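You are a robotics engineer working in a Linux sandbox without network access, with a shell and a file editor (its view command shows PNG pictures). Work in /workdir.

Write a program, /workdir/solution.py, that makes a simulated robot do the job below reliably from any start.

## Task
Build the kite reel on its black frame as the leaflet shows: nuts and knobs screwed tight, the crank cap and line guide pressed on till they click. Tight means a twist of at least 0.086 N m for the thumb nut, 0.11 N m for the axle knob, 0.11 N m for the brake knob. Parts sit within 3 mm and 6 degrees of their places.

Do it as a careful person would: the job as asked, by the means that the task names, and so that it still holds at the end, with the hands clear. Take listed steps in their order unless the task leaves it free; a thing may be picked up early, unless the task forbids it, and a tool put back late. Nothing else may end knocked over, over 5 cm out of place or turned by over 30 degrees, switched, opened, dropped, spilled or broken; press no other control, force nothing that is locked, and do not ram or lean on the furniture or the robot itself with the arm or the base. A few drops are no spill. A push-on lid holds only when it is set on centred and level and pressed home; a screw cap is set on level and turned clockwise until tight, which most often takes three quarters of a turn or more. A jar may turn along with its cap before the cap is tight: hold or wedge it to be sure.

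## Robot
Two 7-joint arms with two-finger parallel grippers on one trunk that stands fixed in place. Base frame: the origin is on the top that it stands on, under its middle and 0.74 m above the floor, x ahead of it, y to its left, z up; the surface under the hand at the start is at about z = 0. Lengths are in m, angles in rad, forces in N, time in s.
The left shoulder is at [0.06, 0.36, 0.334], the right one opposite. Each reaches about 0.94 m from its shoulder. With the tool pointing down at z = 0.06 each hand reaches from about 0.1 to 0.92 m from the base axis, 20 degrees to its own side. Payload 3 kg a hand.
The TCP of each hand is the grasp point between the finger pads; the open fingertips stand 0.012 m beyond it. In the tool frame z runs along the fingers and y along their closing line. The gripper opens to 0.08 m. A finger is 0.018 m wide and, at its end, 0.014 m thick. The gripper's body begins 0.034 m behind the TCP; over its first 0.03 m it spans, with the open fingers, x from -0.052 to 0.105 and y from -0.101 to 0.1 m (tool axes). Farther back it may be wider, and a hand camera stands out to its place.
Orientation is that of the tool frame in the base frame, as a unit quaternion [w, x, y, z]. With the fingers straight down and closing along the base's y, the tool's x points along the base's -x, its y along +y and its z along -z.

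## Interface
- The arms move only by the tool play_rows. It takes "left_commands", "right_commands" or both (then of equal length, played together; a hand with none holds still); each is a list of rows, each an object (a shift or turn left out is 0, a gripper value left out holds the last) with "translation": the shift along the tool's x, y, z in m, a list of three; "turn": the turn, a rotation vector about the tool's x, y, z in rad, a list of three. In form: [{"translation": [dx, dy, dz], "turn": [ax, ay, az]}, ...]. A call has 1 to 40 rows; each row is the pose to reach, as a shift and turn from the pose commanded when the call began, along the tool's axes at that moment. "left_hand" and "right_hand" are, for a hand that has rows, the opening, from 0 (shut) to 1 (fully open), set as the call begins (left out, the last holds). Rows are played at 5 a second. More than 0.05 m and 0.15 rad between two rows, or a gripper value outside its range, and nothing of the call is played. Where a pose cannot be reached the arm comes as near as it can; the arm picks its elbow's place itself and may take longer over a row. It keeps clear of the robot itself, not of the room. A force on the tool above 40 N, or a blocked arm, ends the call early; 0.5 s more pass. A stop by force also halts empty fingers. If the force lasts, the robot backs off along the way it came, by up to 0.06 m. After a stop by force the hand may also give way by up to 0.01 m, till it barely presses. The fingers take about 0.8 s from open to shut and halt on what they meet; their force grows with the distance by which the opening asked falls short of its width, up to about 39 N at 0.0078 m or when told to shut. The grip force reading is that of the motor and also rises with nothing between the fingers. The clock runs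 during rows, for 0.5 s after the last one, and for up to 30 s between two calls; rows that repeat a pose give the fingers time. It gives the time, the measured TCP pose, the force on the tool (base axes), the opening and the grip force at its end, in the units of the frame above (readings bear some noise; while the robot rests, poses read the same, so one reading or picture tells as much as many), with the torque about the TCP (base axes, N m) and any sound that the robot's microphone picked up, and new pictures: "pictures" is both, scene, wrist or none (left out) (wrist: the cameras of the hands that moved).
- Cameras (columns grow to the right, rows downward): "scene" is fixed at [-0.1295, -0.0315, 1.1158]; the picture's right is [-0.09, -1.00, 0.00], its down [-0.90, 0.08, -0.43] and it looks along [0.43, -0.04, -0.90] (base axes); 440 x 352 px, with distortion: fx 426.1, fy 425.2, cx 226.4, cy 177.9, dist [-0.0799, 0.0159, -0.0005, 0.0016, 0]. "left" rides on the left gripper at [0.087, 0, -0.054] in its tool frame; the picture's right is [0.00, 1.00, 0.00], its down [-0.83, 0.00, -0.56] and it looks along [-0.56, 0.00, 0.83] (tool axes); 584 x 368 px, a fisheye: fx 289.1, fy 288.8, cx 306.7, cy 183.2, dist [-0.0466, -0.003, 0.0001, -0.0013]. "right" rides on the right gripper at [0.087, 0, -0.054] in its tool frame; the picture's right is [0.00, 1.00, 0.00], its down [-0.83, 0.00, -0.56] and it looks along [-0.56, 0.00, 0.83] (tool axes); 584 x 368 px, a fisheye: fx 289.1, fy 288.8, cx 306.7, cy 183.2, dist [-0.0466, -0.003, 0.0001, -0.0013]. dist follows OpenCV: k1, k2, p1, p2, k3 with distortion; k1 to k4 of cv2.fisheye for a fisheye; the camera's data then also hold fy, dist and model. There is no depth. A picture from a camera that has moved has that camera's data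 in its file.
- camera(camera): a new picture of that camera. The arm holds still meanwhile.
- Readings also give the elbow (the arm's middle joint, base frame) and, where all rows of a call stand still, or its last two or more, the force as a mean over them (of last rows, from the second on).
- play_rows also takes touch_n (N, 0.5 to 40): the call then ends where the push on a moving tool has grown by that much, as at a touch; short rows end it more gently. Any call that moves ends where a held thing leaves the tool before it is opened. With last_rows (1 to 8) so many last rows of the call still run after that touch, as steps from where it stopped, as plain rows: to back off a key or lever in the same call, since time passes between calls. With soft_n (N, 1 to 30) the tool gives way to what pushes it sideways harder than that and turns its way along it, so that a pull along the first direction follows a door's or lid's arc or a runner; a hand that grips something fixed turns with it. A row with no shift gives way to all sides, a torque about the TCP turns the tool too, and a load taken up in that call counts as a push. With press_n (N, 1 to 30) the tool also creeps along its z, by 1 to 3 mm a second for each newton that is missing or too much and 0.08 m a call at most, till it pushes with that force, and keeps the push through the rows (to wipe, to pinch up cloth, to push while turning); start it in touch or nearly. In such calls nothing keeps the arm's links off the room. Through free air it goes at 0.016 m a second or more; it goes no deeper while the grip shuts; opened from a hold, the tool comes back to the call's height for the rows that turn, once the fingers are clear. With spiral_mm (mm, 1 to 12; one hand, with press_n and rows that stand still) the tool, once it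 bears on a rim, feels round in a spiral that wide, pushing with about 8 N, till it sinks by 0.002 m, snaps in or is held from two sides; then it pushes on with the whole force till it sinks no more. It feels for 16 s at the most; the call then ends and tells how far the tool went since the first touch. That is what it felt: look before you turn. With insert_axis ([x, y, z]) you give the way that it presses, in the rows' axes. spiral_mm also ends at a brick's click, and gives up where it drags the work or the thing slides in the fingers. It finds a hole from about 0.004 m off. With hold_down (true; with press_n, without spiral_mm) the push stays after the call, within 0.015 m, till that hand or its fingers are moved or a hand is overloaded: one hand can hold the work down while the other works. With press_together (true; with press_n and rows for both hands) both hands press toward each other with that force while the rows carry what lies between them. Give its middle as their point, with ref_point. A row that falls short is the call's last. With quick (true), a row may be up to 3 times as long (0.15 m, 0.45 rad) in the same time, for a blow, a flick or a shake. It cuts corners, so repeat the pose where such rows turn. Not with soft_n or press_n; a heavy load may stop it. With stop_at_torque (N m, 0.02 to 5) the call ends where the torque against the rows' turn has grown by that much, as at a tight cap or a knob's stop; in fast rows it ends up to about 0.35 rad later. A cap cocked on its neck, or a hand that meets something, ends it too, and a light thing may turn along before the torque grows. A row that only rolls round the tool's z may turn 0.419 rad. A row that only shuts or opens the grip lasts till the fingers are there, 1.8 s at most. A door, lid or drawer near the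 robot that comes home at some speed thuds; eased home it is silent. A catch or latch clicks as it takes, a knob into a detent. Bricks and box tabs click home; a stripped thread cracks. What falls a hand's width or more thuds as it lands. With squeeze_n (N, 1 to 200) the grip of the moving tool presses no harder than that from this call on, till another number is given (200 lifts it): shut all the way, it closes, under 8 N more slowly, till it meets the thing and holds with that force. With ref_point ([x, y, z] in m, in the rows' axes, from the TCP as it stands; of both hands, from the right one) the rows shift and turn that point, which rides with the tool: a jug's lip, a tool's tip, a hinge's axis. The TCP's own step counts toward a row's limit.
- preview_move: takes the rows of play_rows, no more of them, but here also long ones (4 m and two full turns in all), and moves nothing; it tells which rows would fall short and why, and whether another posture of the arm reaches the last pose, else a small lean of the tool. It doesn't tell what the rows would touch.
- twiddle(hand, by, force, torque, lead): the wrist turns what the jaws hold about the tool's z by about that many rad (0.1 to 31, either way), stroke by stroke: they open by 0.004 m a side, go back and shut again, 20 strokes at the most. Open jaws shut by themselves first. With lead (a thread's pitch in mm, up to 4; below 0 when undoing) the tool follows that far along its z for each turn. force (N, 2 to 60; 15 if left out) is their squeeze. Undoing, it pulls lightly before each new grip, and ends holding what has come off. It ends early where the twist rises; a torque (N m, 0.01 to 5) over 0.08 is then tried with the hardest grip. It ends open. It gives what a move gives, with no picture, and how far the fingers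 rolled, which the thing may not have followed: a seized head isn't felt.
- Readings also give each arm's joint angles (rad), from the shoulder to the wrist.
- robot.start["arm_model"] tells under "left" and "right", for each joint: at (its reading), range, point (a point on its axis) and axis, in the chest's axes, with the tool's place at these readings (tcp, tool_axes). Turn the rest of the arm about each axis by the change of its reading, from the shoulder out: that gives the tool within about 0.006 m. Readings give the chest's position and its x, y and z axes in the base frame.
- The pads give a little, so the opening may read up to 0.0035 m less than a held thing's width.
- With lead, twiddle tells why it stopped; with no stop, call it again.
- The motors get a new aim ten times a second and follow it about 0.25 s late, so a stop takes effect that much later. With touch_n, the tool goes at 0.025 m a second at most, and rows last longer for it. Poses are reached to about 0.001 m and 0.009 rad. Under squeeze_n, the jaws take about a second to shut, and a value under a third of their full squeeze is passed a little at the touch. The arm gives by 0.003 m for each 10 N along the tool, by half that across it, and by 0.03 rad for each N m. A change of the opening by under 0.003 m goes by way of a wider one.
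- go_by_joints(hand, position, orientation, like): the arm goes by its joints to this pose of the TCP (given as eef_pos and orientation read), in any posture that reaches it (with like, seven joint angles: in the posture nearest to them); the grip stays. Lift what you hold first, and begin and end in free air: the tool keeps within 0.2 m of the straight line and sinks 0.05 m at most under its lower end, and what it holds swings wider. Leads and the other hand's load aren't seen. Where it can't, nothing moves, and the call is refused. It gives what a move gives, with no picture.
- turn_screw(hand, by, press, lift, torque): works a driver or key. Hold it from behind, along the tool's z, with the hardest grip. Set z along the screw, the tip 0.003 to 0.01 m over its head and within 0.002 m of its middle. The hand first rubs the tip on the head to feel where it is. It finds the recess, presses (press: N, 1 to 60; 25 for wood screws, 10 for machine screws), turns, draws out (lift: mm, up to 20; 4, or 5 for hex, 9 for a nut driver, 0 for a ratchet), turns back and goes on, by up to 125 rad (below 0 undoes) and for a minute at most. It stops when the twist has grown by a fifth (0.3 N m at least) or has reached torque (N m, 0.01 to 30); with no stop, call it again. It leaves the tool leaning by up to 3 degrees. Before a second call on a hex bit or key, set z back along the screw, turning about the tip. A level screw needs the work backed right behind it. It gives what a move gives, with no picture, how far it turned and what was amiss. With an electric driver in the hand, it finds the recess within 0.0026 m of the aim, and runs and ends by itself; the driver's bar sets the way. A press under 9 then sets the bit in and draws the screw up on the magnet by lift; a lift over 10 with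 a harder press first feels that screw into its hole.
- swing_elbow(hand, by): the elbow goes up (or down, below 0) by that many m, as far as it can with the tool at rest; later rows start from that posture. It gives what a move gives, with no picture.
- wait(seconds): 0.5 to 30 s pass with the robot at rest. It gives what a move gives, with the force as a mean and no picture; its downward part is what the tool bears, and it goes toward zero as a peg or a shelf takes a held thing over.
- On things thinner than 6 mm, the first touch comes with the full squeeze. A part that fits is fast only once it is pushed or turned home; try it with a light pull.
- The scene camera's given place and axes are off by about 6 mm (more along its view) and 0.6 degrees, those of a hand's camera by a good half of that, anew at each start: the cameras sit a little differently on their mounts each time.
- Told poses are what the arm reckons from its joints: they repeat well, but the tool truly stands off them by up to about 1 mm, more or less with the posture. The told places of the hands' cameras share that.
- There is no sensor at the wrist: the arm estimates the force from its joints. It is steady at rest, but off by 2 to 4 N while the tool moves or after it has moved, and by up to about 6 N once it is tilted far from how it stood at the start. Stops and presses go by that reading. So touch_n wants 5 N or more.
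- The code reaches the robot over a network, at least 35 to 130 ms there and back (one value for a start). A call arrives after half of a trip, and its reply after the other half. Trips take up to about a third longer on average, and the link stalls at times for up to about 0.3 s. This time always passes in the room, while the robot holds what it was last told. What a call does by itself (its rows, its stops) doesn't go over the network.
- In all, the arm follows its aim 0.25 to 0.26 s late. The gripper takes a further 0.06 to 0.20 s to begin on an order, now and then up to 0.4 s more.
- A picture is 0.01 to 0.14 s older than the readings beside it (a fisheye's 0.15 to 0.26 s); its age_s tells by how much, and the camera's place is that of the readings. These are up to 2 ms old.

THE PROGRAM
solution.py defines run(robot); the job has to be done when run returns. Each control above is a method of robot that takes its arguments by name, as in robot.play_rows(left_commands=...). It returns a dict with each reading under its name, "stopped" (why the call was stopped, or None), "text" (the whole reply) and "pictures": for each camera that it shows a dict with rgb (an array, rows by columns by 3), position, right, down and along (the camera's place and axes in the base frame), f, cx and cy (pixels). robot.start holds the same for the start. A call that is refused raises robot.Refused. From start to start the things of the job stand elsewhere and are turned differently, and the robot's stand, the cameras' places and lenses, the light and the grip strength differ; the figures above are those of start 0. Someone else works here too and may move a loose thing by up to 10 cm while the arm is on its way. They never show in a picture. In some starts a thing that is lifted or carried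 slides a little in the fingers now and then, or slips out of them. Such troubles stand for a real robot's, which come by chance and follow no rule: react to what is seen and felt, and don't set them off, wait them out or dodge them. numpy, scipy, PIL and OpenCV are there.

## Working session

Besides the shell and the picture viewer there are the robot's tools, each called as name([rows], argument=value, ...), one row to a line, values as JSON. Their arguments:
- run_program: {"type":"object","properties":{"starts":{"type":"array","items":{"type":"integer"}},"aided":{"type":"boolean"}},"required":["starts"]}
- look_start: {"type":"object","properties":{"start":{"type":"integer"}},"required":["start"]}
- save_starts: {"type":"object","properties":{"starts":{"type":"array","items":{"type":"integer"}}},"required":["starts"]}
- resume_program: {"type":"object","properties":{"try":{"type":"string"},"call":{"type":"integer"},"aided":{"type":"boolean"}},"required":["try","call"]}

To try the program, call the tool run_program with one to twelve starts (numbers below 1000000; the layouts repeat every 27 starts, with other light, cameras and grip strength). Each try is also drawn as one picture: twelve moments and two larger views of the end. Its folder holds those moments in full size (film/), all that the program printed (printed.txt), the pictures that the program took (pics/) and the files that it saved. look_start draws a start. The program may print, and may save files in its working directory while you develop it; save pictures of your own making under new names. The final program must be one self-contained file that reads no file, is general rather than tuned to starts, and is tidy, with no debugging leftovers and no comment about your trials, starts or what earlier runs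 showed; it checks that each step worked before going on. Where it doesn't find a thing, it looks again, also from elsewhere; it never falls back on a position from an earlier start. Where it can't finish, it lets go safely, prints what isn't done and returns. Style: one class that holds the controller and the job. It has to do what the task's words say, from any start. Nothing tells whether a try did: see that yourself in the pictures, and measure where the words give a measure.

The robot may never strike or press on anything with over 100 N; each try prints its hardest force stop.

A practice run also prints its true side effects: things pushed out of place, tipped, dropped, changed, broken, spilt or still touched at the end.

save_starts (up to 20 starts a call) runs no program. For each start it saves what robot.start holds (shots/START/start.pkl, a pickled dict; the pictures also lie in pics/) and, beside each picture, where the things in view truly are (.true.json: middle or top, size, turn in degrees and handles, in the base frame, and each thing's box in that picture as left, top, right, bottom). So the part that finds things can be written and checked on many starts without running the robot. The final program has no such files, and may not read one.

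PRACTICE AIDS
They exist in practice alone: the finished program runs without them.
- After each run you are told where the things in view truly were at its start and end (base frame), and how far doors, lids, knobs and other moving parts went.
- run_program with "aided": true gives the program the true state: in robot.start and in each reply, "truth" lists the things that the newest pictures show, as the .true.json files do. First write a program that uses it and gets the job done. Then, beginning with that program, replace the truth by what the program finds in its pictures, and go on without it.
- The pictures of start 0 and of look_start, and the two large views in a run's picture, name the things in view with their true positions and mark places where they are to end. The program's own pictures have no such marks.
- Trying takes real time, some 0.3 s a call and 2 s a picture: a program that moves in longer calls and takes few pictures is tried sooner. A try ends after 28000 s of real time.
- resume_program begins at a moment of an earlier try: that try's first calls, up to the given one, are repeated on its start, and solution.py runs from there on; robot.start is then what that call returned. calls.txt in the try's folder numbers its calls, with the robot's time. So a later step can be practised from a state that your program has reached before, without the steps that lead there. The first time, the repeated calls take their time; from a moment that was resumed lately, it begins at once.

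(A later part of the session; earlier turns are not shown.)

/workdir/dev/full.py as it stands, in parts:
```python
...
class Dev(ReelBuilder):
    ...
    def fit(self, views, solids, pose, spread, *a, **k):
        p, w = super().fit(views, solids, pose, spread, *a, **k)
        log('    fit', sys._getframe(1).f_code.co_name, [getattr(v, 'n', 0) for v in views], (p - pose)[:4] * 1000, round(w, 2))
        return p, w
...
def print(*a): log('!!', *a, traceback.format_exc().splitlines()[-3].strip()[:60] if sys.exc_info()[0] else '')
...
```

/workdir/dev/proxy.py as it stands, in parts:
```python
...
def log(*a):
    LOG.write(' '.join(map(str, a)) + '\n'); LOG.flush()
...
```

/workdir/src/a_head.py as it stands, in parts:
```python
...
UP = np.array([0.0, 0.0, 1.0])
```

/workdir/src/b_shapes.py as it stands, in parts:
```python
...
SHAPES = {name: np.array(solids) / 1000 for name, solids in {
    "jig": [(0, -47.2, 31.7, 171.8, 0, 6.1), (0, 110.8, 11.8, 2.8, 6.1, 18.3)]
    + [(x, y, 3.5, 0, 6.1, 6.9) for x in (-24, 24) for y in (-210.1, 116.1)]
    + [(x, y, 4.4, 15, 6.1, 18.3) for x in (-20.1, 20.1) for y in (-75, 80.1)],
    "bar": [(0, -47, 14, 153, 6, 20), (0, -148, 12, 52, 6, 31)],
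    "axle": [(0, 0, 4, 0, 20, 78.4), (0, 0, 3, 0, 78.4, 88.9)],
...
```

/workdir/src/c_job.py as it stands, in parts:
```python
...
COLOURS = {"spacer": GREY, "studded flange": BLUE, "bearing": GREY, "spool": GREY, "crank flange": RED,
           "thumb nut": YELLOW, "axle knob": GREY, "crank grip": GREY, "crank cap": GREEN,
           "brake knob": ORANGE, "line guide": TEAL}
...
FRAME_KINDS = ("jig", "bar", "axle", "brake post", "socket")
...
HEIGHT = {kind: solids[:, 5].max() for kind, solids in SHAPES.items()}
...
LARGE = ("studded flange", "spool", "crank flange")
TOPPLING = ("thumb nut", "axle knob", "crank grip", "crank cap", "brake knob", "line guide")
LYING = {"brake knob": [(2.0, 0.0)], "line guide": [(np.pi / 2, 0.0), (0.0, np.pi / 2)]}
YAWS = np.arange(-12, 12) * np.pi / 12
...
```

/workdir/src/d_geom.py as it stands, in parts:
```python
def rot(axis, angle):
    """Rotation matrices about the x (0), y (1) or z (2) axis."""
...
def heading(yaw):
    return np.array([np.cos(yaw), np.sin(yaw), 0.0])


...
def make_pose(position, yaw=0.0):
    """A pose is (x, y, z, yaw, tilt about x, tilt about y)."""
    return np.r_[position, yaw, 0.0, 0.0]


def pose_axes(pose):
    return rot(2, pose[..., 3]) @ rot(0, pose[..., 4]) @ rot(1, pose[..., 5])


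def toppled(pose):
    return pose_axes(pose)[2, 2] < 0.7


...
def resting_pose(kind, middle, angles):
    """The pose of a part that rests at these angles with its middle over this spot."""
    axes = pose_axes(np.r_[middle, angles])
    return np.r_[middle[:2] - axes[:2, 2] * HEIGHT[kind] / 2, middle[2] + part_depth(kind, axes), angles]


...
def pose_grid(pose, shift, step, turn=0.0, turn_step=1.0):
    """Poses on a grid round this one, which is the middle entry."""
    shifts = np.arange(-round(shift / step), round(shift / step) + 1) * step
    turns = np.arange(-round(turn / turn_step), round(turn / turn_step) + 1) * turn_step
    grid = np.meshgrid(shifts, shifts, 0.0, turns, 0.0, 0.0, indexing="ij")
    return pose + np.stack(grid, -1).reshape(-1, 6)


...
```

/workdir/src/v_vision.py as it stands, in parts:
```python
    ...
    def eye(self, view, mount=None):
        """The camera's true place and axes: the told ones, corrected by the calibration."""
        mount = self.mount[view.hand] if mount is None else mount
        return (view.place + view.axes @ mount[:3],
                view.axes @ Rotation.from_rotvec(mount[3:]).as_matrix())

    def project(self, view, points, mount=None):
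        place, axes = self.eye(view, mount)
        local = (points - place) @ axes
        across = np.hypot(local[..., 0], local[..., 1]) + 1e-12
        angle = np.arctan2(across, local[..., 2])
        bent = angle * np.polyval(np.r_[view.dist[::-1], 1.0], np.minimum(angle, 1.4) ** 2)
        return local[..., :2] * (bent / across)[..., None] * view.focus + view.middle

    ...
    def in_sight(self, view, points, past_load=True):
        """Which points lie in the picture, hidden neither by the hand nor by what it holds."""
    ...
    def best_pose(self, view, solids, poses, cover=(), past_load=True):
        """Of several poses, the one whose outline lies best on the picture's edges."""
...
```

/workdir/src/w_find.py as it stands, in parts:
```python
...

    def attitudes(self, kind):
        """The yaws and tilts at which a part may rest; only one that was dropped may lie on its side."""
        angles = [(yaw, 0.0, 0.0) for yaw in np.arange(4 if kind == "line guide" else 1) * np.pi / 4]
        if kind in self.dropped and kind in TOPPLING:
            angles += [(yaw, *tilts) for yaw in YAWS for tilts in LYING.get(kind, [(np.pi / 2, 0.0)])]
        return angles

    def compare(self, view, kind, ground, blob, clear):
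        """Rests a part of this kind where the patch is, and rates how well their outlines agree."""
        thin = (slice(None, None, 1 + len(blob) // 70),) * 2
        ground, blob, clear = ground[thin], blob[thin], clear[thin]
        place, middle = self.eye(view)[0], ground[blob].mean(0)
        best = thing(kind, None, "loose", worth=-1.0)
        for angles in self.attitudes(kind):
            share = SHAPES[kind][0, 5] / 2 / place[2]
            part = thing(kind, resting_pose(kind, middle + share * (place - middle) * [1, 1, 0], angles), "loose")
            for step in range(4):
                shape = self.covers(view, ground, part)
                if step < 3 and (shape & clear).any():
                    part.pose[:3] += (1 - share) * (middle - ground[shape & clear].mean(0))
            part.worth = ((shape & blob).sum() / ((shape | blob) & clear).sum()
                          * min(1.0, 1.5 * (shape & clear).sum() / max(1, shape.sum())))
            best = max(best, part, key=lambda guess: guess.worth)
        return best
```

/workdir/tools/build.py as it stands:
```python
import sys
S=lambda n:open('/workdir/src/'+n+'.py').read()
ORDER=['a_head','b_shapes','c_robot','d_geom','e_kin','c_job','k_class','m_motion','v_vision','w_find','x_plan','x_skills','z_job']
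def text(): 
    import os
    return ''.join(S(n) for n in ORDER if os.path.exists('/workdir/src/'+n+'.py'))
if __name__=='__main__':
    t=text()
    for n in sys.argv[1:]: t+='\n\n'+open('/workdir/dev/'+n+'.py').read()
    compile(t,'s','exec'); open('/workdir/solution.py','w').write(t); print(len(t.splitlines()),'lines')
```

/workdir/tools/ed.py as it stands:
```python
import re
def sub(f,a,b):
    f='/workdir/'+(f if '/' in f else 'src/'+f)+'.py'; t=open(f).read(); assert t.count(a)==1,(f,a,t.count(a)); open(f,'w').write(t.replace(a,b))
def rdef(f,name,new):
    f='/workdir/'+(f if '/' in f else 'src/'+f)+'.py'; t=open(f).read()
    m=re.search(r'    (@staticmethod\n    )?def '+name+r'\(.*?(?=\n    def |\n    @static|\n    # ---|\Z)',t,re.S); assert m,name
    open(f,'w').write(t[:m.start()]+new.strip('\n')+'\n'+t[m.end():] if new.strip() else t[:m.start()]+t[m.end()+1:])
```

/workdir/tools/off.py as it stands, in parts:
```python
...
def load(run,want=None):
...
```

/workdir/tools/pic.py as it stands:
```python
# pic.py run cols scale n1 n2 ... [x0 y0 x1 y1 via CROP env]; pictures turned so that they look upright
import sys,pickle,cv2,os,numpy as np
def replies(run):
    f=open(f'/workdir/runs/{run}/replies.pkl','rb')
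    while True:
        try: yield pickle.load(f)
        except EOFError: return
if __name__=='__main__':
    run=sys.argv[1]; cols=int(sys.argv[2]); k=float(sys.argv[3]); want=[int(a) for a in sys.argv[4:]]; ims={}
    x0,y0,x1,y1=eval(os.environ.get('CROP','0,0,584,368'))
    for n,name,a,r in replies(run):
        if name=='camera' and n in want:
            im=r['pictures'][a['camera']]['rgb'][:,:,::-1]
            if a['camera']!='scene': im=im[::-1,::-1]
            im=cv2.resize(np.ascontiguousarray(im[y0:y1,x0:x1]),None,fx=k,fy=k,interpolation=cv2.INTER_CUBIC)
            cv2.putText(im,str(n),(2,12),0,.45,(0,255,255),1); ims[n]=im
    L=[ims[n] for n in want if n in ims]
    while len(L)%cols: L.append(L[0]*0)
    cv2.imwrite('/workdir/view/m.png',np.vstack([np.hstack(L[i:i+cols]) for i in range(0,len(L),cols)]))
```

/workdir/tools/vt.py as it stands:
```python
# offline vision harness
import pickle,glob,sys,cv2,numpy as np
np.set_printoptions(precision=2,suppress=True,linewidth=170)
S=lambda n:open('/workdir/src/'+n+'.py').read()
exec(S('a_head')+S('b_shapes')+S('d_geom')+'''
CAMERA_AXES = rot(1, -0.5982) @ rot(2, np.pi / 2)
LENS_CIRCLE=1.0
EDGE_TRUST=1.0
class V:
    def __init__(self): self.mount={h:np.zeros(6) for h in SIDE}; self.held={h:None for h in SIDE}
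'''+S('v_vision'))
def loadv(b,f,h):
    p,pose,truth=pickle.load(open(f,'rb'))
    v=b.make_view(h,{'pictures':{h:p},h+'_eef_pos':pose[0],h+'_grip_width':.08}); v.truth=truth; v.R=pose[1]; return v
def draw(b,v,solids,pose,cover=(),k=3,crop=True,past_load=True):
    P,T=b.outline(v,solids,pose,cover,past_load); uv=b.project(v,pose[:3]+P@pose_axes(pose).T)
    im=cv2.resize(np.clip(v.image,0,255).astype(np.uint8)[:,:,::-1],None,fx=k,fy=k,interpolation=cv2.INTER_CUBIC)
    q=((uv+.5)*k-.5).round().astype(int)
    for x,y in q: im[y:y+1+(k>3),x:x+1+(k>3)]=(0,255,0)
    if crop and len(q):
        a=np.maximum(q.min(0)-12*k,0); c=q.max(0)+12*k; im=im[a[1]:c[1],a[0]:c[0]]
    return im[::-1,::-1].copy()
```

View /workdir/view/m.png

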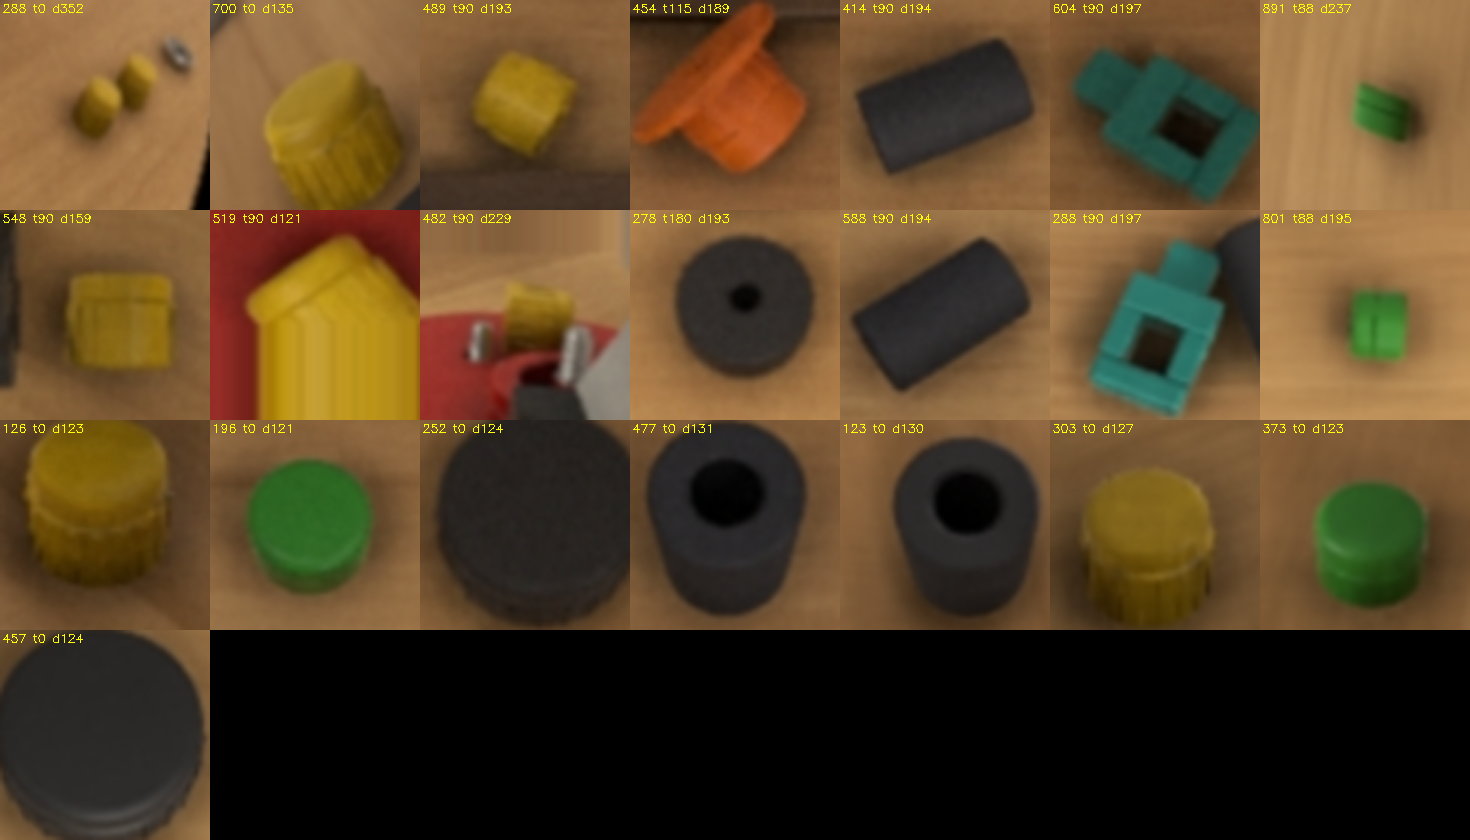

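```bash
cd /workdir/tools; cat > _a.py <<'E'
from ed import *
sub('c_job','''TOPPLING = ("thumb nut", "axle knob", "crank grip", "crank cap", "brake knob", "line guide")
''','''BLIND_HOLED = ("thumb nut", "axle knob", "crank cap", "brake knob")
''')
rdef('w_find','attitudes','''
    def attitudes(self, kind):
        """The yaws and tilts at which a part may rest; only a small one that was dropped may topple."""
        angles = [(yaw, 0.0, 0.0) for yaw in np.arange(4 if kind == "line guide" else 1) * np.pi / 4]
        if kind in self.dropped and kind not in LARGE:
            angles += [(yaw, np.pi, 0.0) for yaw, _, _ in angles if kind in (*BLIND_HOLED, "line guide")]
            angles += [(yaw, *tilts) for yaw in YAWS for tilts in LYING.get(kind, [(np.pi / 2, 0.0)])]
        return angles

    def hole_score(self, views, kind, pose):
        """Above 0 where the views show a hole in the part's foot and none in its top, else below."""
        axes, score = pose_axes(pose), 0.0
        spots = np.array([radius * heading(angle) for radius in (0.001, 0.0055) for angle in YAWS[::3]])
        for view, (height, sense) in product(views, ((0.0, -1), (HEIGHT[kind], 1))):
            points = pose[:3] + (spots + height * UP) @ axes.T
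            sight = self.eye(view)[0] - points[0]
            facing = sense * sight @ axes[:, 2] / np.linalg.norm(sight)
            if facing > 0.3 and self.in_sight(view, points).all():
                pixels = self.project(view, points[None]).astype(np.float32)
                hole, face = np.split(cv2.remap(view.lightness, pixels, None, cv2.INTER_LINEAR)[0], 2)
                score -= sense * facing * np.clip(np.median(face) - np.median(hole) - 0.15, -0.15, 0.15)
        return score

    def resting_in(self, views, kind, middle):
        """The pose at which a part rests near this spot, and how well it agrees with the views."""
        fits = []
        for angles in self.attitudes(kind):
            pose = resting_pose(kind, middle, angles)
            pose = self.best_pose(views[0], SHAPES[kind], pose_grid(pose, 0.005, 0.001))[0]
            pose, worth = self.fit(views, SHAPES[kind], pose, [0.003, 0.003, 0.001, 0.2, 0, 0])
            fits.append((pose, worth, self.hole_score(views, kind, pose) * (kind in BLIND_HOLED)))
        return fits
''')
E
python3 _a.py; cat > att.py <<'E'
from off import *
import time
NAMES = {'reel spacer': 'spacer', 'line spool': 'spool', 'ball bearing': 'bearing'}
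rng=np.random.default_rng(0)
for run in sys.argv[1:]:
    b,V=load(run); import re
    for m in re.finditer(r'calibrated (\w+) \[(.*?)\]',open(f'/workdir/runs/{run}/log.txt').read()): b.mount[m[1]]=np.array(m[2].split(),float)/1000
    b.dropped=set(COLOURS); ns=sorted(V); seen=set()
    for n,m in zip(ns,ns[1:]):
        if V[n].hand!=V[m].hand or m-n>5: continue
        for t in V[m].truth or []:
            kind=NAMES.get(t['name'],t['name'])
            if kind not in COLOURS or kind in LARGE: continue
            c=np.array(t['centre']); u=[x for x in V[n].truth if x['name']==t['name'] and np.linalg.norm(x['centre']-c)<.0015]
            key=kind,t['tilt']//30,*(c//.01)
            if not u or c[2]>.025 or key in seen or max(np.linalg.norm(V[k].place-c) for k in (n,m))>.21 or not all(b.in_sight(V[k],c+np.array([[.012,0,0],[-.012,0,0],[0,.012,0],[0,-.012,0]])).all() for k in (n,m)): continue
            if t['tilt']<20 and sum(k[:2]==key[:2] for k in seen)>1: continue
            seen.add(key); t0=time.time()
            F=b.resting_in([V[n],V[m]],kind,(c+rng.normal(0,.0015,3))*[1,1,0])
            cls=lambda p:'up' if not toppled(p) else 'inv' if p[4]>3 else 'lie'
            out={}
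            for p,w,h in sorted(F,key=lambda f:-f[1]-f[2]): out.setdefault(cls(p),(round(w,2),round(float(h),2),round(np.degrees(p[3]))))
            print(n,m,kind,t['tilt'],t['yaw'],'OK ' if list(out)[0]==('up' if t['tilt']<30 or t['tilt']>150 and kind in('bearing','crank grip') else 'inv' if t['tilt']>150 else 'lie') else 'BAD',out,round(time.time()-t0,1))
E
OMP_NUM_THREADS=1 python3 att.py 030_start14 030_start24 030_start1 030_start15 | cut -c1-150
```

```text
105 110 thumb nut 0 -73.0 OK  {'up': (0.74, 0.27, 0), 'lie': (0.44, 0.06, -115), 'inv': (0.74, -0.27, 0)} 0.7
122 126 thumb nut 0 65.0 OK  {'up': (0.76, 0.22, 0), 'lie': (0.47, 0.07, 137), 'inv': (0.7, -0.22, 0)} 0.6
179 183 bearing 0 96.0 OK  {'up': (0.73, -0.0, 0), 'lie': (0.46, -0.0, -23)} 0.9
196 200 crank cap 0 83.0 OK  {'up': (0.9, 0.24, 0), 'lie': (0.62, 0.11, -91), 'inv': (0.91, -0.24, 0)} 0.6
238 242 crank cap 0 76.0 OK  {'up': (0.93, 0.24, 0), 'lie': (0.66, 0.1, -59), 'inv': (0.93, -0.24, 0)} 0.4
252 256 axle knob 0 -90.0 OK  {'up': (0.65, 0.22, 0), 'lie': (0.31, 0.06, -119), 'inv': (0.59, -0.22, 0)} 0.9
288 292 axle knob 180 -28.0 OK  {'inv': (0.69, 0.21, 0), 'lie': (0.35, 0.17, -103), 'up': (0.52, -0.21, 0)} 0.6
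374 378 brake knob 0 24.0 OK  {'up': (0.71, 0.23, 0), 'lie': (0.24, 0.0, -31), 'inv': (0.2, -0.25, 0)} 0.8
416 420 brake knob 0 19.0 OK  {'up': (0.68, 0.24, 0), 'lie': (0.26, 0.05, -167), 'inv': (0.2, -0.24, 0)} 1.0
416 420 line guide 0 102.0 BAD {'inv': (0.45, -0.0, 95), 'up': (0.41, 0.0, 4), 'lie': (0.39, -0.0, 2)} 1.8
477 481 bearing 0 145.0 OK  {'up': (0.76, -0.0, 0), 'lie': (0.56, -0.0, -118)} 0.9
477 481 crank grip 0 -144.0 OK  {'up': (0.95, -0.0, 0), 'lie': (0.33, 0.0, -15)} 0.8
519 523 crank grip 0 -151.0 OK  {'up': (0.96, -0.0, 0), 'lie': (0.37, 0.0, -13)} 0.7
596 600 crank grip 90 -146.0 OK  {'lie': (0.98, 0.0, -146), 'up': (0.23, 0.0, 0)} 0.8
745 749 line guide 90 20.0 OK  {'lie': (0.74, 0.0, 111), 'up': (0.49, 0.0, 43), 'inv': (0.44, 0.0, 49)} 1.6
880 884 crank grip 180 8.0 OK  {'up': (0.94, -0.0, 0), 'lie': (0.28, -0.0, 100)} 0.7
921 925 crank grip 180 -14.0 OK  {'up': (0.96, -0.0, 0), 'lie': (0.44, 0.0, -25)} 0.7
123 127 crank grip 0 84.0 OK  {'up': (0.96, -0.0, 0), 'lie': (0.31, 0.0, -119)} 0.8
157 161 crank grip 0 -171.0 OK  {'up': (0.97, -0.0, 0), 'lie': (0.27, 0.0, -27)} 0.8
157 161 thumb nut 0 -62.0 OK  {'up': (0.81, 0.25, 0), 'lie': (0.46, 0.14, -32), 'inv': (0.63, -0.25, 0)} 0.8
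213 217 line guide 0 -152.0 OK  {'up': (0.6, 0.0, 126), 'inv': (0.38, -0.0, 132), 'lie': (0.34, 0.0, -59)} 1.7
256 260 line guide 0 -180.0 OK  {'up': (0.78, 0.0, 90), 'inv': (0.36, -0.0, 87), 'lie': (0.29, 0.0, -80)} 1.7
299 303 spacer 0 153.0 OK  {'up': (0.89, -0.0, 0), 'lie': (0.38, 0.0, 155)} 0.6
299 303 thumb nut 0 -18.0 OK  {'up': (0.73, 0.25, 0), 'lie': (0.48, 0.1, -120), 'inv': (0.69, -0.25, 0)} 0.8
351 355 axle knob 0 88.0 OK  {'up': (0.83, 0.16, 0), 'lie': (0.48, 0.21, -164), 'inv': (0.65, -0.16, 0)} 0.9
369 373 crank cap 0 -64.0 OK  {'up': (0.96, 0.23, 0), 'lie': (0.69, 0.12, 6), 'inv': (0.96, -0.23, 0)} 0.6
401 405 crank grip 90 -70.0 OK  {'lie': (0.78, 0.0, 109), 'up': (0.24, 0.0, 0)} 0.7
401 405 crank cap 0 -169.0 OK  {'up': (0.94, 0.25, 0), 'lie': (0.62, 0.1, -97), 'inv': (0.95, -0.25, 0)} 0.5
401 405 line guide 90 -22.0 OK  {'lie': (0.67, 0.0, -114), 'up': (0.36, -0.0, 47), 'inv': (0.31, 0.0, 43)} 1.8
496 500 axle knob 0 77.0 OK  {'up': (0.67, 0.23, 0), 'lie': (0.28, 0.1, -74), 'inv': (0.57, -0.23, 0)} 0.9
550 554 bearing 0 -126.0 OK  {'up': (0.8, -0.0, 0), 'lie': (0.58, -0.0, 2)} 0.8
550 554 brake knob 0 72.0 OK  {'up': (0.71, 0.25, 0), 'lie': (0.3, 0.0, -30), 'inv': (0.25, -0.25, 0)} 1.1
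588 592 brake knob 0 74.0 OK  {'up': (0.69, 0.24, 0), 'lie': (0.25, 0.0, -150), 'inv': (0.23, -0.25, 0)} 1.2
155 159 bearing 0 166.0 OK  {'up': (0.53, -0.0, 0), 'lie': (0.51, 0.0, -29)} 0.8
155 159 thumb nut 0 -147.0 OK  {'up': (0.49, 0.24, 0), 'lie': (0.35, 0.08, -59), 'inv': (0.55, -0.25, 0)} 0.7
194 198 thumb nut 0 -146.0 OK  {'up': (0.76, 0.24, 0), 'lie': (0.48, 0.1, -104), 'inv': (0.61, -0.24, 0)} 0.8
194 198 line guide 0 57.0 OK  {'up': (0.82, 0.0, 149), 'inv': (0.46, -0.0, 135), 'lie': (0.37, 0.0, -74)} 1.8
303 307 line guide 90 1.0 BAD {'up': (0.68, 0.0, 89), 'lie': (0.58, 0.0, -90), 'inv': (0.39, -0.0, 0)} 1.4
335 339 crank grip 0 127.0 OK  {'up': (0.6, -0.0, 0), 'lie': (0.33, 0.0, -151)} 0.7
347 351 bearing 0 86.0 OK  {'up': (0.66, -0.0, 0), 'lie': (0.47, 0.0, -13)} 0.8
387 391 crank grip 0 -23.0 OK  {'up': (0.9, -0.0, 0), 'lie': (0.38, 0.0, 2)} 0.7
422 426 brake knob 0 -1.0 OK  {'up': (0.75, 0.24, 0), 'lie': (0.29, 0.0, -47), 'inv': (0.24, -0.24, 0)} 1.1
501 505 line guide 0 180.0 OK  {'up': (0.58, 0.0, 93), 'inv': (0.33, -0.0, 92), 'lie': (0.31, 0.0, 44)} 1.6
132 136 spacer 0 -98.0 OK  {'up': (0.9, -0.0, 0), 'lie': (0.46, -0.0, 81)} 0.6
132 136 axle knob 0 42.0 OK  {'up': (0.79, 0.16, 0), 'lie': (0.43, 0.18, -145), 'inv': (0.63, -0.16, 0)} 0.9
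169 173 spacer 0 -81.0 BAD {'lie': (0.47, 0.0, 4), 'up': (0.37, 0.0, 0)} 0.6
198 202 crank grip 0 45.0 OK  {'up': (0.97, -0.0, 0), 'lie': (0.45, -0.0, -172)} 0.6
246 250 bearing 0 4.0 OK  {'up': (0.69, -0.0, 0), 'lie': (0.41, 0.0, 77)} 0.8
284 288 bearing 0 54.0 OK  {'up': (0.71, -0.0, 0), 'lie': (0.39, 0.0, 11)} 0.8
392 396 line guide 0 13.0 OK  {'up': (0.84, 0.0, 101), 'inv': (0.55, -0.0, 96), 'lie': (0.36, 0.0, 89)} 1.6
449 453 thumb nut 0 -163.0 OK  {'up': (0.73, 0.23, 0), 'lie': (0.44, 0.1, -76), 'inv': (0.62, -0.23, 0)} 0.7
482 486 thumb nut 0 22.0 OK  {'up': (0.69, 0.23, 0), 'lie': (0.52, 0.1, 43), 'inv': (0.71, -0.22, 0)} 0.8
560 564 thumb nut 90 120.0 OK  {'lie': (0.6, 0.19, -59), 'up': (0.42, 0.19, 0), 'inv': (0.35, -0.13, 0)} 0.7
675 679 crank cap 0 -176.0 OK  {'up': (0.92, 0.23, 0), 'lie': (0.66, 0.16, -21), 'inv': (0.92, -0.22, 0)} 0.5
710 714 brake knob 0 -40.0 OK  {'up': (0.67, 0.19, 0), 'lie': (0.31, 0.0, 60), 'inv': (0.29, -0.24, 0)} 1.0
```

```bash
cd /workdir/runs; grep -n -B3 "slipped out" 02[6-9]*/log.txt 030*/log.txt | cut -c1-260 | grep -v "fit \|in hand" | head -60; grep -n -B6 "finds no way" 030_start1/log.txt | cut -c1-220 | head -40
```

```text
027_start0/log.txt-22-  held [244.48 -64.23   0.     0.  ] ([0.245, -0.065, 0.018], -35.0) offset [-0.08  0.   29.78] seen [-1.04  0.1  29.78] w 0.0191 #129 t196 r169
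027_start0/log.txt-23- put aside #129 t196 r169
027_start0/log.txt-24-   #130 go_by_joints {'hand': 'left'} [179.9 -39.9 170. ] F [0.9, 0.9, 0.3] T [-0.04, -0.03, -0.17] w 0.0 heard: thud | stopped (left hand): the held thing left the tool; the commanded pose is now the measured one
027_start0/log.txt:25:!! Trying again: the crank grip slipped out of the fingers. File "solution.py", line 1112, in check_grip
--
027_start0/log.txt-31-  held [497.76 -64.92  -0.     0.  ] ([0.497, -0.065, 0.004], 29.0) offset [ 0.16  0.   15.22] seen [-0.34 -0.63 15.22] w 0.0202 #155 t233 r197
027_start0/log.txt-32- put aside #155 t233 r197
027_start0/log.txt-33-   #171 go_by_joints {'hand': 'right'} [378.9   9.4 177.5] F [0.3, -0.7, 0.5] T [-0.03, 0.07, 0.15] w 0.0 heard: thud | stopped (right hand): the held thing left the tool; the commanded pose is now the measured one
027_start0/log.txt:34:!! Trying again: the bearing slipped out of the fingers. File "solution.py", line 1112, in check_grip
--
027_start14/log.txt-308-   #1077 play_rows {} [379.8 280.2 143. ] F [-0.5, 0.2, -0.5] T [-0.07, -0.12, -0.03] w 0.0 stopped in row 7 (right hand): the held thing left the tool; the commanded pose is now the measured one
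027_start14/log.txt:309:!! Trying again: the crank cap slipped out of the fingers. File "solution.py", line 1112, in check_grip
--
027_start14/log.txt-317-  held [142.43 154.61   0.     0.  ] ([0.144, 0.155, 0.005], -4.0) offset [ 0.01  0.   13.53] seen [-0.33 -0.17 13.53] w 0.0202 #1104 t1298 r1036
027_start14/log.txt-318-   #1106 go_by_joints {'hand': 'right'} [ 554.5 -438.6  318.9] F [-1.4, 0.3, -1.7] T [0.13, -0.32, -0.04] w 0.0 heard: thud | stopped (right hand): the held thing left the tool; the commanded pose is now the measured one
027_start14/log.txt:319:!! Trying again: the spacer slipped out of the fingers. File "solution.py", line 1112, in check_grip
--
027_start2/log.txt-337-   #1165 play_rows {} [440.2 -81.4 170.5] F [0.6, -1.7, -1.9] T [0.04, -0.1, -0.05] w 0.0 stopped in row 7 (left hand): the held thing left the tool; the commanded pose is now the measured one
027_start2/log.txt:338:!! Trying again: the bearing slipped out of the fingers. File "solution.py", line 1112, in check_grip
--
028_start0/log.txt-88-  held [459.04   0.11  -0.     0.  ] ([0.459, 0.0, 0.004], 16.0) offset [ 0.04  0.   15.12] seen [-0.26 -0.01 15.12] w 0.0209 #367 t489 r378
028_start0/log.txt-89-   #369 play_rows {} [334.4 -60.3 169.7] F [1.3, -0.8, 2.1] T [0.1, 0.2, 0.11] w 0.0 stopped in row 1 (left hand): the held thing left the tool; the commanded pose is now the measured one
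028_start0/log.txt-90-!! Trying again: the left arm finds no way to its goal. File "solution.py", line 1060, in approach
028_start0/log.txt:91:!! Trying again: the bearing slipped out of the fingers. File "solution.py", line 1132, in check_grip
--
030_start14/log.txt-476-   #931 play_rows {} [ 400.4 -259.5   50.1] F [0.5, -1.0, 1.2] T [0.0, -0.17, 0.02] w 0.0193 hardest press of base, trunk or arm so far: 63 N
030_start14/log.txt-477-   #932 play_rows {} [ 400.9 -258.5  161.3] F [-0.5, -1.0, -0.1] T [0.08, -0.29, -0.04] w 0.0 hardest press of base, trunk or arm so far: 63 N | stopped in row 6 (left hand): the held thing left the tool; the commanded pose is now the m
030_start14/log.txt:478:!! the crank grip slipped out of the fingers
14-calibrated left [ -3.03   1.26   8.17  -0.79  36.37 -55.18] [335.41 -60.01   0.    64.85   0.     0.  ] ([0.335, -0.107, 0.048], -90.0) #111 t160 r148
15-ready ['stand', 'leaflet'] [('crank grip', 158, -23, np.float64(0.8)), ('spool', 469, 431, np.float64(1.4)), ('bearing', 173, 87, np.float64(1.1)), ('crank grip', 149, -6, np.float64(1.1)), ('thumb nut', 75, -235, np.
16- pick brake knob [ 496.85 -615.72    0.      0.  ] right yaw 15 lean 0.0 open 0.04 #111 t160 r159
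17-!! the brake knob is no longer where it was
18- pick crank cap [200.58 300.75   0.     0.  ] right yaw 150 lean 0.0 open 0.03 #126 t189 r184
19-   #133 play_rows {} [200.4 301.  105.3] F [-1.0, 0.6, 0.1] T [-0.04, -0.06, -0.09] w 0.03 right hand out of reach, approached as far as the arm can: row 2 (row 2: the arm would meet the robot's body; short by 0.004 m
20:!! the right arm finds no way to its goal
21- pick crank cap [200.58 300.75   0.     0.  ] right yaw 150 lean 0.0 open 0.03 #134 t206 r199
22-   #137 play_rows {} [200.4 300.8 104.9] F [0.2, -0.2, 0.8] T [0.05, -0.17, -0.13] w 0.03 right hand out of reach, approached as far as the arm can: row 2 (row 2: the arm would meet the robot's body; short by 0.004 m 
23:!! the right arm finds no way to its goal
24- pick crank cap [200.58 300.75   0.     0.  ] right yaw 150 lean 0.0 open 0.03 #138 t211 r204
25-   #141 play_rows {} [200.1 300.7 105.3] F [0.6, -0.5, 0.4] T [0.04, 0.03, 0.0] w 0.03 right hand out of reach, approached as far as the arm can: row 2 (row 2: the arm would meet the robot's body; short by 0.004 m and
26:!! the right arm finds no way to its goal
```

```bash
cd /workdir/runs; head -15 030_start1/log.txt | cut -c1-420; grep -h "calibrated" 028*/log.txt 029*/log.txt 030*/log.txt | cut -c1-150; sed -n 19p 030_start1/log.txt
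```

```text
    fit calibrate [51] [-0.56 -0.89  4.09 18.72] 0.77
    fit calibrate [55] [ 0.13 -0.98  1.58 15.21] 0.58
    fit calibrate [60] [ 0.33 -0.28  0.73  6.88] 0.54
    fit calibrate [65] [ 0.27 -2.    1.99 16.13] 0.65
    fit calibrate [71] [-0.67  1.84  0.96 15.98] 0.62
    fit calibrate [77] [ 1.14 -1.12  0.76 -0.92] 0.53
calibrated right [-1.06 -2.13  2.48 -1.79  1.37  2.27] [334.   -60.4    0.    -8.42   0.     0.  ] ([0.335, -0.107, 0.048], -90.0) #77 t116 r111
    fit calibrate [84] [-1.31  0.13  2.25  2.54] 0.62
    fit calibrate [88] [-0.14 -0.79  1.78  5.61] 0.44
    fit calibrate [93] [-0.   -0.18 -0.27  1.6 ] 0.47
    fit calibrate [98] [0.16 1.9  2.24 5.27] 0.45
    fit calibrate [105] [-0.35 -2.09  2.42 12.51] 0.52
    fit calibrate [111] [ 0.7  -0.82  0.86 -1.11] 0.48
calibrated left [ -3.03   1.26   8.17  -0.79  36.37 -55.18] [335.41 -60.01   0.    64.85   0.     0.  ] ([0.335, -0.107, 0.048], -90.0) #111 t160 r148
ready ['stand', 'leaflet'] [('crank grip', 158, -23, np.float64(0.8)), ('spool', 469, 431, np.float64(1.4)), ('bearing', 173, 87, np.float64(1.1)), ('crank grip', 149, -6, np.float64(1.1)), ('thumb nut', 75, -235, np.float64(1.1)), ('spacer', 159, -179, np.float64(1.1)), ('studded flange', 354, 236, np.float64(1.1)), ('crank cap', 201, 301, np.float64(0.6)), ('thumb nut', 273, -323, np.float64(1.1)), ('thumb nut', 26
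calibrated right [ 0.61  1.34  5.    3.08  8.59 -6.73] [335.59 -61.03   0.     1.91   0.     0.  ] ([0.335, -0.107, 0.048], -90.0) #76 t118 r96
calibrated left [-2.89 -0.32  0.77  2.94  6.6   1.99] [334.89 -60.33   0.    -1.14   0.     0.  ] ([0.335, -0.107, 0.048], -90.0) #110 t162 r124
calibrated right [-4.82  1.47  1.09  5.5   2.    5.75] [335.84 -60.87   0.    -1.     0.     0.  ] ([0.335, -0.107, 0.048], -90.0) #76 t117 r96
calibrated left [ 1.9   0.31  5.29 -0.41 -5.19 -1.6 ] [334.84 -60.28   0.     0.09   0.     0.  ] ([0.335, -0.107, 0.048], -90.0) #110 t160 r124
calibrated right [-0.23  1.72 -4.64 -2.23  1.52 -0.81] [334.2   40.27   0.    -0.78   0.     0.  ] ([0.335, -0.007, 0.048], -90.0) #77 t114 r91
calibrated left [ 2.82  0.62 -2.04 -3.98 -0.35 -6.63] [334.81  40.27   0.    -0.62   0.     0.  ] ([0.335, -0.007, 0.048], -90.0) #110 t156 r118
calibrated right [ 0.87  1.63 -3.1  -6.27  8.58  4.22] [334.24 -59.98   0.    -0.39   0.     0.  ] ([0.335, -0.107, 0.048], -90.0) #75 t114 r95
calibrated left [-1.52  1.89 -3.74 -3.47  3.93 -2.4 ] [335.05 -59.95   0.     4.58   0.     0.  ] ([0.335, -0.107, 0.048], -90.0) #110 t159 r124
calibrated right [-0.91 -1.83  2.74  0.37  0.88  1.42] [333.93 -60.51   0.    -7.36   0.     0.  ] ([0.335, -0.107, 0.048], -90.0) #77 t117 r98
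calibrated left [ 3.    2.15  7.63  1.38 -4.86  1.18] [335.36 -60.01   0.    -4.26   0.     0.  ] ([0.335, -0.107, 0.048], -90.0) #111 t160 r132
calibrated right [-1.07 -2.1   4.93 -0.76  0.46 -3.89] [284.11 189.45   0.     1.09   0.     0.  ] ([0.285, 0.143, 0.048], -90.0) #77 t119 r98
calibrated right [-0.23  2.09 -4.95 -2.21  1.96 -1.18] [334.17  40.32   0.    -0.33   0.     0.  ] ([0.335, -0.007, 0.048], -90.0) #77 t116 r93
calibrated left [ 3.07  0.36 -1.53 -4.09 -1.45 -6.91] [334.84  40.37   0.    -0.65   0.     0.  ] ([0.335, -0.007, 0.048], -90.0) #110 t157 r125
calibrated right [ 0.63  1.52 -3.74 -8.2  10.21  3.64] [334.17 -59.96   0.     0.74   0.     0.  ] ([0.335, -0.107, 0.048], -90.0) #75 t114 r95
calibrated left [-1.15  1.66 -3.56 -3.99  1.78  1.52] [334.96 -60.04   0.    -0.13   0.     0.  ] ([0.335, -0.107, 0.048], -90.0) #110 t158 r129
calibrated right [-1.06 -2.13  2.48 -1.79  1.37  2.27] [334.   -60.4    0.    -8.42   0.     0.  ] ([0.335, -0.107, 0.048], -90.0) #77 t116 r111
calibrated left [ -3.03   1.26   8.17  -0.79  36.37 -55.18] [335.41 -60.01   0.    64.85   0.     0.  ] ([0.335, -0.107, 0.048], -90.0) #111 t160 r148
calibrated right [-1.49 -2.28  4.41 -0.77  2.05 -6.89] [284.36 188.57   0.     0.17   0.     0.  ] ([0.285, 0.143, 0.048], -90.0) #77 t119 r109
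calibrated left [ 1.54  0.65 -5.56 -2.24  1.67 -2.87] [284.66 189.56   0.    -0.66   0.     0.  ] ([0.285, 0.143, 0.048], -90.0) #110 t169 r150
calibrated right [-0.24  1.67 -4.78 -3.3   1.33 -0.74] [334.2   40.18   0.    -0.98   0.     0.  ] ([0.335, -0.007, 0.048], -90.0) #77 t116 r105
calibrated left [ 2.99  0.62 -1.31 -2.68 -1.26 -6.64] [334.73  40.27   0.    -1.04   0.     0.  ] ([0.335, -0.007, 0.048], -90.0) #110 t159 r138
calibrated right [ 0.51  1.87 -3.48 -6.01 10.37  1.78] [334.21 -59.93   0.     2.85   0.     0.  ] ([0.335, -0.107, 0.048], -90.0) #75 t114 r102
calibrated left [-0.97  1.88 -4.28 -4.49  1.33  0.32] [335.09 -59.97   0.     0.74   0.     0.  ] ([0.335, -0.107, 0.048], -90.0) #110 t161 r139
   #133 play_rows {} [200.4 301.  105.3] F [-1.0, 0.6, 0.1] T [-0.04, -0.06, -0.09] w 0.03 right hand out of reach, approached as far as the arm can: row 2 (row 2: the arm would meet the robot's body; short by 0.004 m and 0.0 rad)
```

```bash
cd /workdir/tools; cat caltest.py; grep -c "fit calibrate" ../runs/02[6-9]*/log.txt ../runs/030*/log.txt | tr '\n' ' '; grep -h -A1 "^ pick" ../runs/028*/log.txt | head -8 | cut -c1-200; grep -h "  held" ../runs/028_start15/log.txt | head -5 | cut -c1-200
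```

```text
from vt import *
import time
def calib(b,h,views,pose,solids,cover,tilt=.002):
    b.mount[h]=np.zeros(6); M=[]
    for v in views:
        p,s=b.best_pose(v,solids,pose_grid(pose,.014,.001),cover)
        p,w=b.fit([v],solids,p,[.01,.01,.004,.02,.01,.01],cover,4.)
        M.append(b.match(v,solids,p,1.5,cover))
    sp=[.02,.02,.0005,.05,tilt,tilt]; ms=[.005]*3+[.01]*3; prior=pose.copy()
    for sc in (8,3,1): pose,b.mount[h],w=b.solve(M,pose,prior,sp,sc,ms)
    for k in range(3):
        M=[b.match(v,solids,pose,1.5,cover) for v in views]
        pose,b.mount[h],w=b.solve(M,pose,prior,sp,.6,ms)
    return pose,w
if __name__=='__main__':
  solids=np.vstack([SHAPES[k] for k in('jig','axle','brake post','socket')]); cover=[SHAPES['bar']]
  for st,A in ((0,(.335,-.06)),(13,(.335,-.16)),(18,(.235,-.01))):
    for h in SIDE:
        b=V(); views=[loadv(b,f'/workdir/runs/008_start{st}/cal_{h}_{i}.pkl',h) for i in range(10)]
        t=time.time(); pose,w=calib(b,h,views,make_pose([*A,0]),solids,cover)
        print(st,h,(pose-make_pose([*A,0]))*1000,b.mount[h]*1000,round(w,2),round(time.time()-t,1),Rot if 0 else '',Rotation.from_matrix(views[0].tool.T@views[0].R).as_rotvec()*1000)
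        if st==18 and h=='left': cv2.imwrite('/workdir/view/m.png',np.vstack([draw(b,views[i],solids,pose,cover,3,False)[300:1000] for i in (1,)]))
../runs/026_start0/log.txt:0 ../runs/026_start14/log.txt:0 ../runs/026_start16/log.txt:0 ../runs/026_start2/log.txt:0 ../runs/027_start0/log.txt:12 ../runs/027_start14/log.txt:10 ../runs/027_start16/log.txt:12 ../runs/027_start2/log.txt:12 ../runs/028_start0/log.txt:12 ../runs/028_start11/log.txt:12 ../runs/028_start15/log.txt:12 ../runs/028_start24/log.txt:12 ../runs/029_start1/log.txt:12 ../runs/029_start14/log.txt:7 ../runs/029_start15/log.txt:12 ../runs/029_start24/log.txt:12 ../runs/030_start1/log.txt:12 ../runs/030_start14/log.txt:12 ../runs/030_start15/log.txt:12 ../runs/030_start24/log.txt:12  pick crank grip [243.61 -65.07   0.     0.  ] left yaw -135 lean 0.0 open 0.034 #110 t162 r140
    fit pick [118, 122] [0.43 0.68 0.28 0.  ] 0.94
--
 pick bearing [497.41 -64.11   0.     0.  ] right yaw 0 lean 0.0 open 0.036 #142 t209 r176
    fit pick [154, 158] [ 0.39  0.09 -0.15  0.  ] 0.67
--
 pick line guide [ 228.62 -108.68   -0.   1190.  ] left yaw -22 lean 0.0 open 0.036 #173 t252 r207
    fit pick [184, 188] [-0.27 -0.08  0.93  1.57] 0.74
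  held [ 415.22  -24.88    0.   1780.64] ([0.415, -0.024, 0.02], 13.0) offset [ 0.37  0.   25.21] seen [-0.02  0.24 25.21] w 0.0216 #131 t188 r152
  held [ 253.76 -158.58    0.      0.  ] ([0.254, -0.158, 0.005], -98.0) offset [ 0.51  0.   13.5 ] seen [ 0.38  0.67 13.49] w 0.021 #178 t244 r196
  held [ 429.49  295.42   -0.   1160.  ] ([0.43, 0.296, 0.022], -83.0) offset [ 0.4   0.   24.61] seen [ 0.25  0.68 24.62] w 0.0336 #243 t319 r245
  held [167.72  85.84  -0.     0.  ] ([0.168, 0.086, 0.004], 1.0) offset [ 0.38  0.   14.41] seen [ 0.38  0.39 14.41] w 0.0207 #300 t380 r292
  held [296.24 550.3   -0.     0.  ] ([0.296, 0.551, 0.013], 11.0) offset [  0.11 -50.2   26.6 ] seen [ -0.07 -50.05  26.6 ] w 0.0135 #381 t474 r381
```

```bash
cd /workdir/tools; cat > caltest.py <<'E'
from off import *
import re
NAMES = {'reel spacer': 'spacer', 'line spool': 'spool', 'ball bearing': 'bearing'}
solids = np.vstack([SHAPES[kind] for kind in FRAME_KINDS if kind != "bar"]); cover=[SHAPES["bar"]]
def two_stage(b,hand,views,frame,noise,prior=(.003,.003,.005,.006,.006,.006)):
    b.mount[hand]=np.zeros(6); frame=frame.copy()
    for rnd in range(2):
        rows=[];vals=[]
        for view in views:
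            pose=b.best_pose(view,solids,pose_grid(frame,0.014 if not rnd else .003,0.001),cover)[0]
            pose,worth=b.fit([view],solids,pose,[0.01,0.01,0.004,0.03,0.01,0.01],cover,4.0)
            if worth<.35: continue
            swing=np.cross(view.axes.T,pose[:3]-view.place).T
            turn=(rot(2,-pose[3])@view.axes)[[2,0,1]]
            G=np.block([[view.axes,swing],[0*turn,turn]])
            rows.append(np.c_[np.eye(6)[:,[0,1,3]],-G]/noise[:,None]); vals.append((pose-G@b.mount[hand])/noise)
        rows.append(np.c_[np.zeros((6,3)),np.diag(1/np.array(prior))]); vals.append(np.zeros(6))
        A,y=np.vstack(rows),np.concatenate(vals); x=np.linalg.lstsq(A,y,rcond=None)[0]
        frame[[0,1,3]]=x[:3]; b.mount[hand]=x[3:]
    return frame,((y-A@x)[:-6].reshape(-1,6)*noise).std(0)
def bias(b,V,hand):
    E=[]
    for v in V.values():
        if v.hand!=hand or v.n<115: continue
        for t in v.truth or []:
            k=NAMES.get(t['name'],t['name']); c=np.array(t['centre'])
            if k in('spacer','crank grip','crank cap','thumb nut','axle knob','brake knob') and t['tilt']<2 and c[2]<.02 and np.linalg.norm(c-v.place)<.2 and v.opening>t['size'][0]+.005 and b.in_sight(v,c[None])[0]:
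                p=b.best_pose(v,SHAPES[k],pose_grid(make_pose(c*[1,1,0]),.004,.001))[0]
                p,w=b.fit([v],SHAPES[k],p,[.003,.003,0,0,0,0])
                if w>.55: E.append(((p[:3]-c)@v.tool)[:2]*1000)
    return np.r_[np.mean(E,0),np.std(E,0),len(E)] if len(E)>3 else np.full(5,np.nan)
R={}
for run in sys.argv[1:]:
    b,V=load(run); log=open(f'/workdir/runs/{run}/log.txt').read()
    ns=[int(n) for n in re.findall(r'fit calibrate \[(\d+)\]',log)]
    for m in re.finditer(r'calibrated (\w+) \[(.*?)\] \[(.*?)\] \(\[(.*?)\]',log):
        hand=m[1]; true=make_pose(np.array(eval(m[4]))*[1,1,0]+[0,.047,0]); views=[V[n] for n in ns if V[n].hand==hand]
        b.mount[hand]=np.array(m[2].split(),float)/1000; old=np.r_[(np.array(m[3].split(),float)-true*1000)[[0,1,3]],bias(b,V,hand)]
        R.setdefault('old',[]).append(old); s=f'{run[1:3]}_{run[9:]} {hand[0]} old {old[:5].round(1)}'
        for name,noise in dict(a=[.5,.5,.7,4,4,4],b=[.4,.4,.4,3,8,8],c=[.5,.5,1.5,5,15,15]).items():
            f,res=two_stage(b,hand,views,true+[.003,-.003,0,.015,0,0],np.array(noise)/1000); e=np.r_[(f-true)[[0,1,3]]*1000,bias(b,V,hand)]; R.setdefault(name,[]).append(e)
            if name=='a': s+=f' new {e[:5].round(1)} mount {(b.mount[hand]*1000).round(1)} res {(res*1000).round(1)}'
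        print(s)
for k,E in R.items(): print(k,np.sqrt(np.nanmean(np.square(E),0))[:7].round(2))
E
OMP_NUM_THREADS=1 python3 caltest.py 027_start16 027_start2 028_start0 028_start11 028_start15 028_start24 029_start1 030_start1 030_start14 030_start24
```

```text
27_16 r old [-1.  -0.9  4.4  0.6 -1. ] new [-1.  -0.9  5.3  0.7 -1. ] mount [ 0.8  0.9  2.4 -2.6 -2.1  0.1] res [0.1 0.1 0.2 0.6 1.4 1.3]
27_16 l old [-0.1 -0.2 -0.9 -1.5 -0.2] new [-0.1 -0.2 -1.7 -1.   0.2] mount [ 2.5 -1.9 -0.6 -6.5  1.2 -1. ] res [0.1 0.1 0.3 0.5 1.3 1.3]
27_2 r old [ 1.  -0.  -2.7 -0.5 -0.1] new [ 1.   0.   0.2 -0.4 -0.1] mount [ 1.2 -2.8 -4.7 -1.7  1.1  1.2] res [0.1 0.1 0.3 0.8 1.3 1.1]
27_2 l old [ 0.1 -0.4  0.2 -0.3 -0.6] new [ 0.  -0.3 -0.4 -0.1  0. ] mount [ 2.5 -1.8 -0.5 -5.5  7.1  1.9] res [0.2 0.1 0.2 0.7 0.4 1.2]
28_0 r old [ 0.6 -1.   1.9 -0.8 -1.1] new [ 0.8 -0.7 -7.7  0.1 -0.7] mount [ 1.7  0.2  4.6 -1.1  0.9  2.3] res [0.3 0.4 1.1 3.2 4.  3.9]
28_0 l old [-0.1 -0.3 -1.1 -0.2 -0.2] new [-0.1 -0.3 -2.4 -0.  -0.1] mount [-2.7 -0.6  0.9  2.   6.   3.1] res [0.1 0.1 0.2 0.5 0.2 1.2]
28_11 r old [ 0.8 -0.9 -1.  -2.  -0.3] new [ 0.9 -0.9 -0.2 -2.2 -0.1] mount [-4.7  1.6  0.4  4.2  1.9  4.7] res [0.1 0.1 0.2 0.6 0.8 1.8]
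28_11 l old [-0.2 -0.3  0.1 -0.1 -0.4] new [-0.2 -0.3  0.5  0.4 -0.3] mount [ 1.8 -0.4  6.2 -1.6 -4.7 -1.7] res [0.2 0.1 0.2 0.7 1.1 1.4]
28_15 r old [-0.8  0.3 -0.8  0.6  0.3] new [-0.8  0.3 -1.8  0.5  0.5] mount [-0.1  1.7 -4.7 -2.7  0.8  0.3] res [0.1 0.1 0.3 0.6 1.4 1.6]
28_15 l old [-0.2  0.3 -0.6 -0.1  0.3] new [-0.2  0.3 -3.9  0.5  0.4] mount [ 3.   0.2 -1.3 -4.1 -1.5 -3.4] res [0.2 0.1 0.3 0.9 1.1 1. ]
28_24 r old [-0.8  0.  -0.4  0.8  0.5] new [-0.7  0.1 -0.3  0.7  0.5] mount [ 0.9  1.5 -3.5 -7.4  8.5  3.9] res [0.2 0.1 0.2 0.7 0.8 1.6]
28_24 l old [ 0.1  0.   4.6 -0.2 -0.4] new [ 0.   0.1  1.8  0.1 -0.3] mount [-1.2  1.5 -3.4 -3.9  2.5  0.1] res [0.1 0.1 0.1 0.8 0.7 1.6]
29_1 r old [-1.1 -0.5 -7.4  nan  nan] new [-0.9 -0.7 -6.5  nan  nan] mount [-1.6 -2.7  3.1 -2.   2.8  0.3] res [0.6 0.4 0.2 0.7 1.6 1.8]
29_1 l old [ 0.4 -0.  -4.3 -1.1  0.2] new [ 0.5  0.6 -1.3  0.2 -0.2] mount [ 3.4  0.7  5.6 -2.4 -8.7 -0.8] res [0.8 0.9 1.1 2.8 5.9 3.1]
30_1 r old [-1.  -0.4 -8.4  0.9 -0.3] new [-1.  -0.2 -6.3  1.6 -0.3] mount [-1.4 -2.9  2.7 -2.3  2.8  0.5] res [0.7 0.8 0.7 0.7 2.1 2.1]
30_1 l old [ 0.4 -0.  64.8 -0.4 -1.7] new [-0.   0.3 13.7  0.8 -0. ] mount [  2.2   0.4   5.7  -2.6   1.5 -14. ] res [1.  1.4 0.9 2.4 5.  2.6]
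30_14 r old [-0.6 -1.4  0.2  1.1 -0.4] new [-1.1 -0.5 -0.6  1.3 -0. ] mount [-0.9 -2.7  4.7 -2.  -0.4 -2.1] res [0.4 0.5 0.6 0.6 1.1 1. ]
30_14 l old [-0.3 -0.4 -0.7  0.  -0.1] new [-0.4 -0.5 -1.4  0.3 -0.1] mount [ 1.8  0.2 -5.  -2.9  0.4 -1.8] res [0.2 0.4 0.2 0.6 1.5 1.7]
30_24 r old [-0.8  0.1  2.8  0.8 -0.1] new [-0.8  0.   0.5  0.8 -0. ] mount [ 0.8  1.8 -3.5 -6.3  8.8  3.5] res [0.1 0.1 0.2 0.4 1.  1.5]
30_24 l old [ 0.1  0.   0.7 -0.2  0.2] new [0.  0.  0.6 0.2 0.1] mount [-1.1  1.4 -3.4 -4.4  1.8  0.8] res [0.2 0.1 0.2 0.4 0.6 1.7]
old [ 0.63  0.54 14.85  0.82  0.6   1.02  0.64]
a [0.66 0.46 4.43 0.83 0.37 1.03 0.6 ]
b [0.66 0.43 6.44 0.98 0.42 1.01 0.54]
c [0.64 0.42 6.82 0.99 0.41 1.01 0.57]
```

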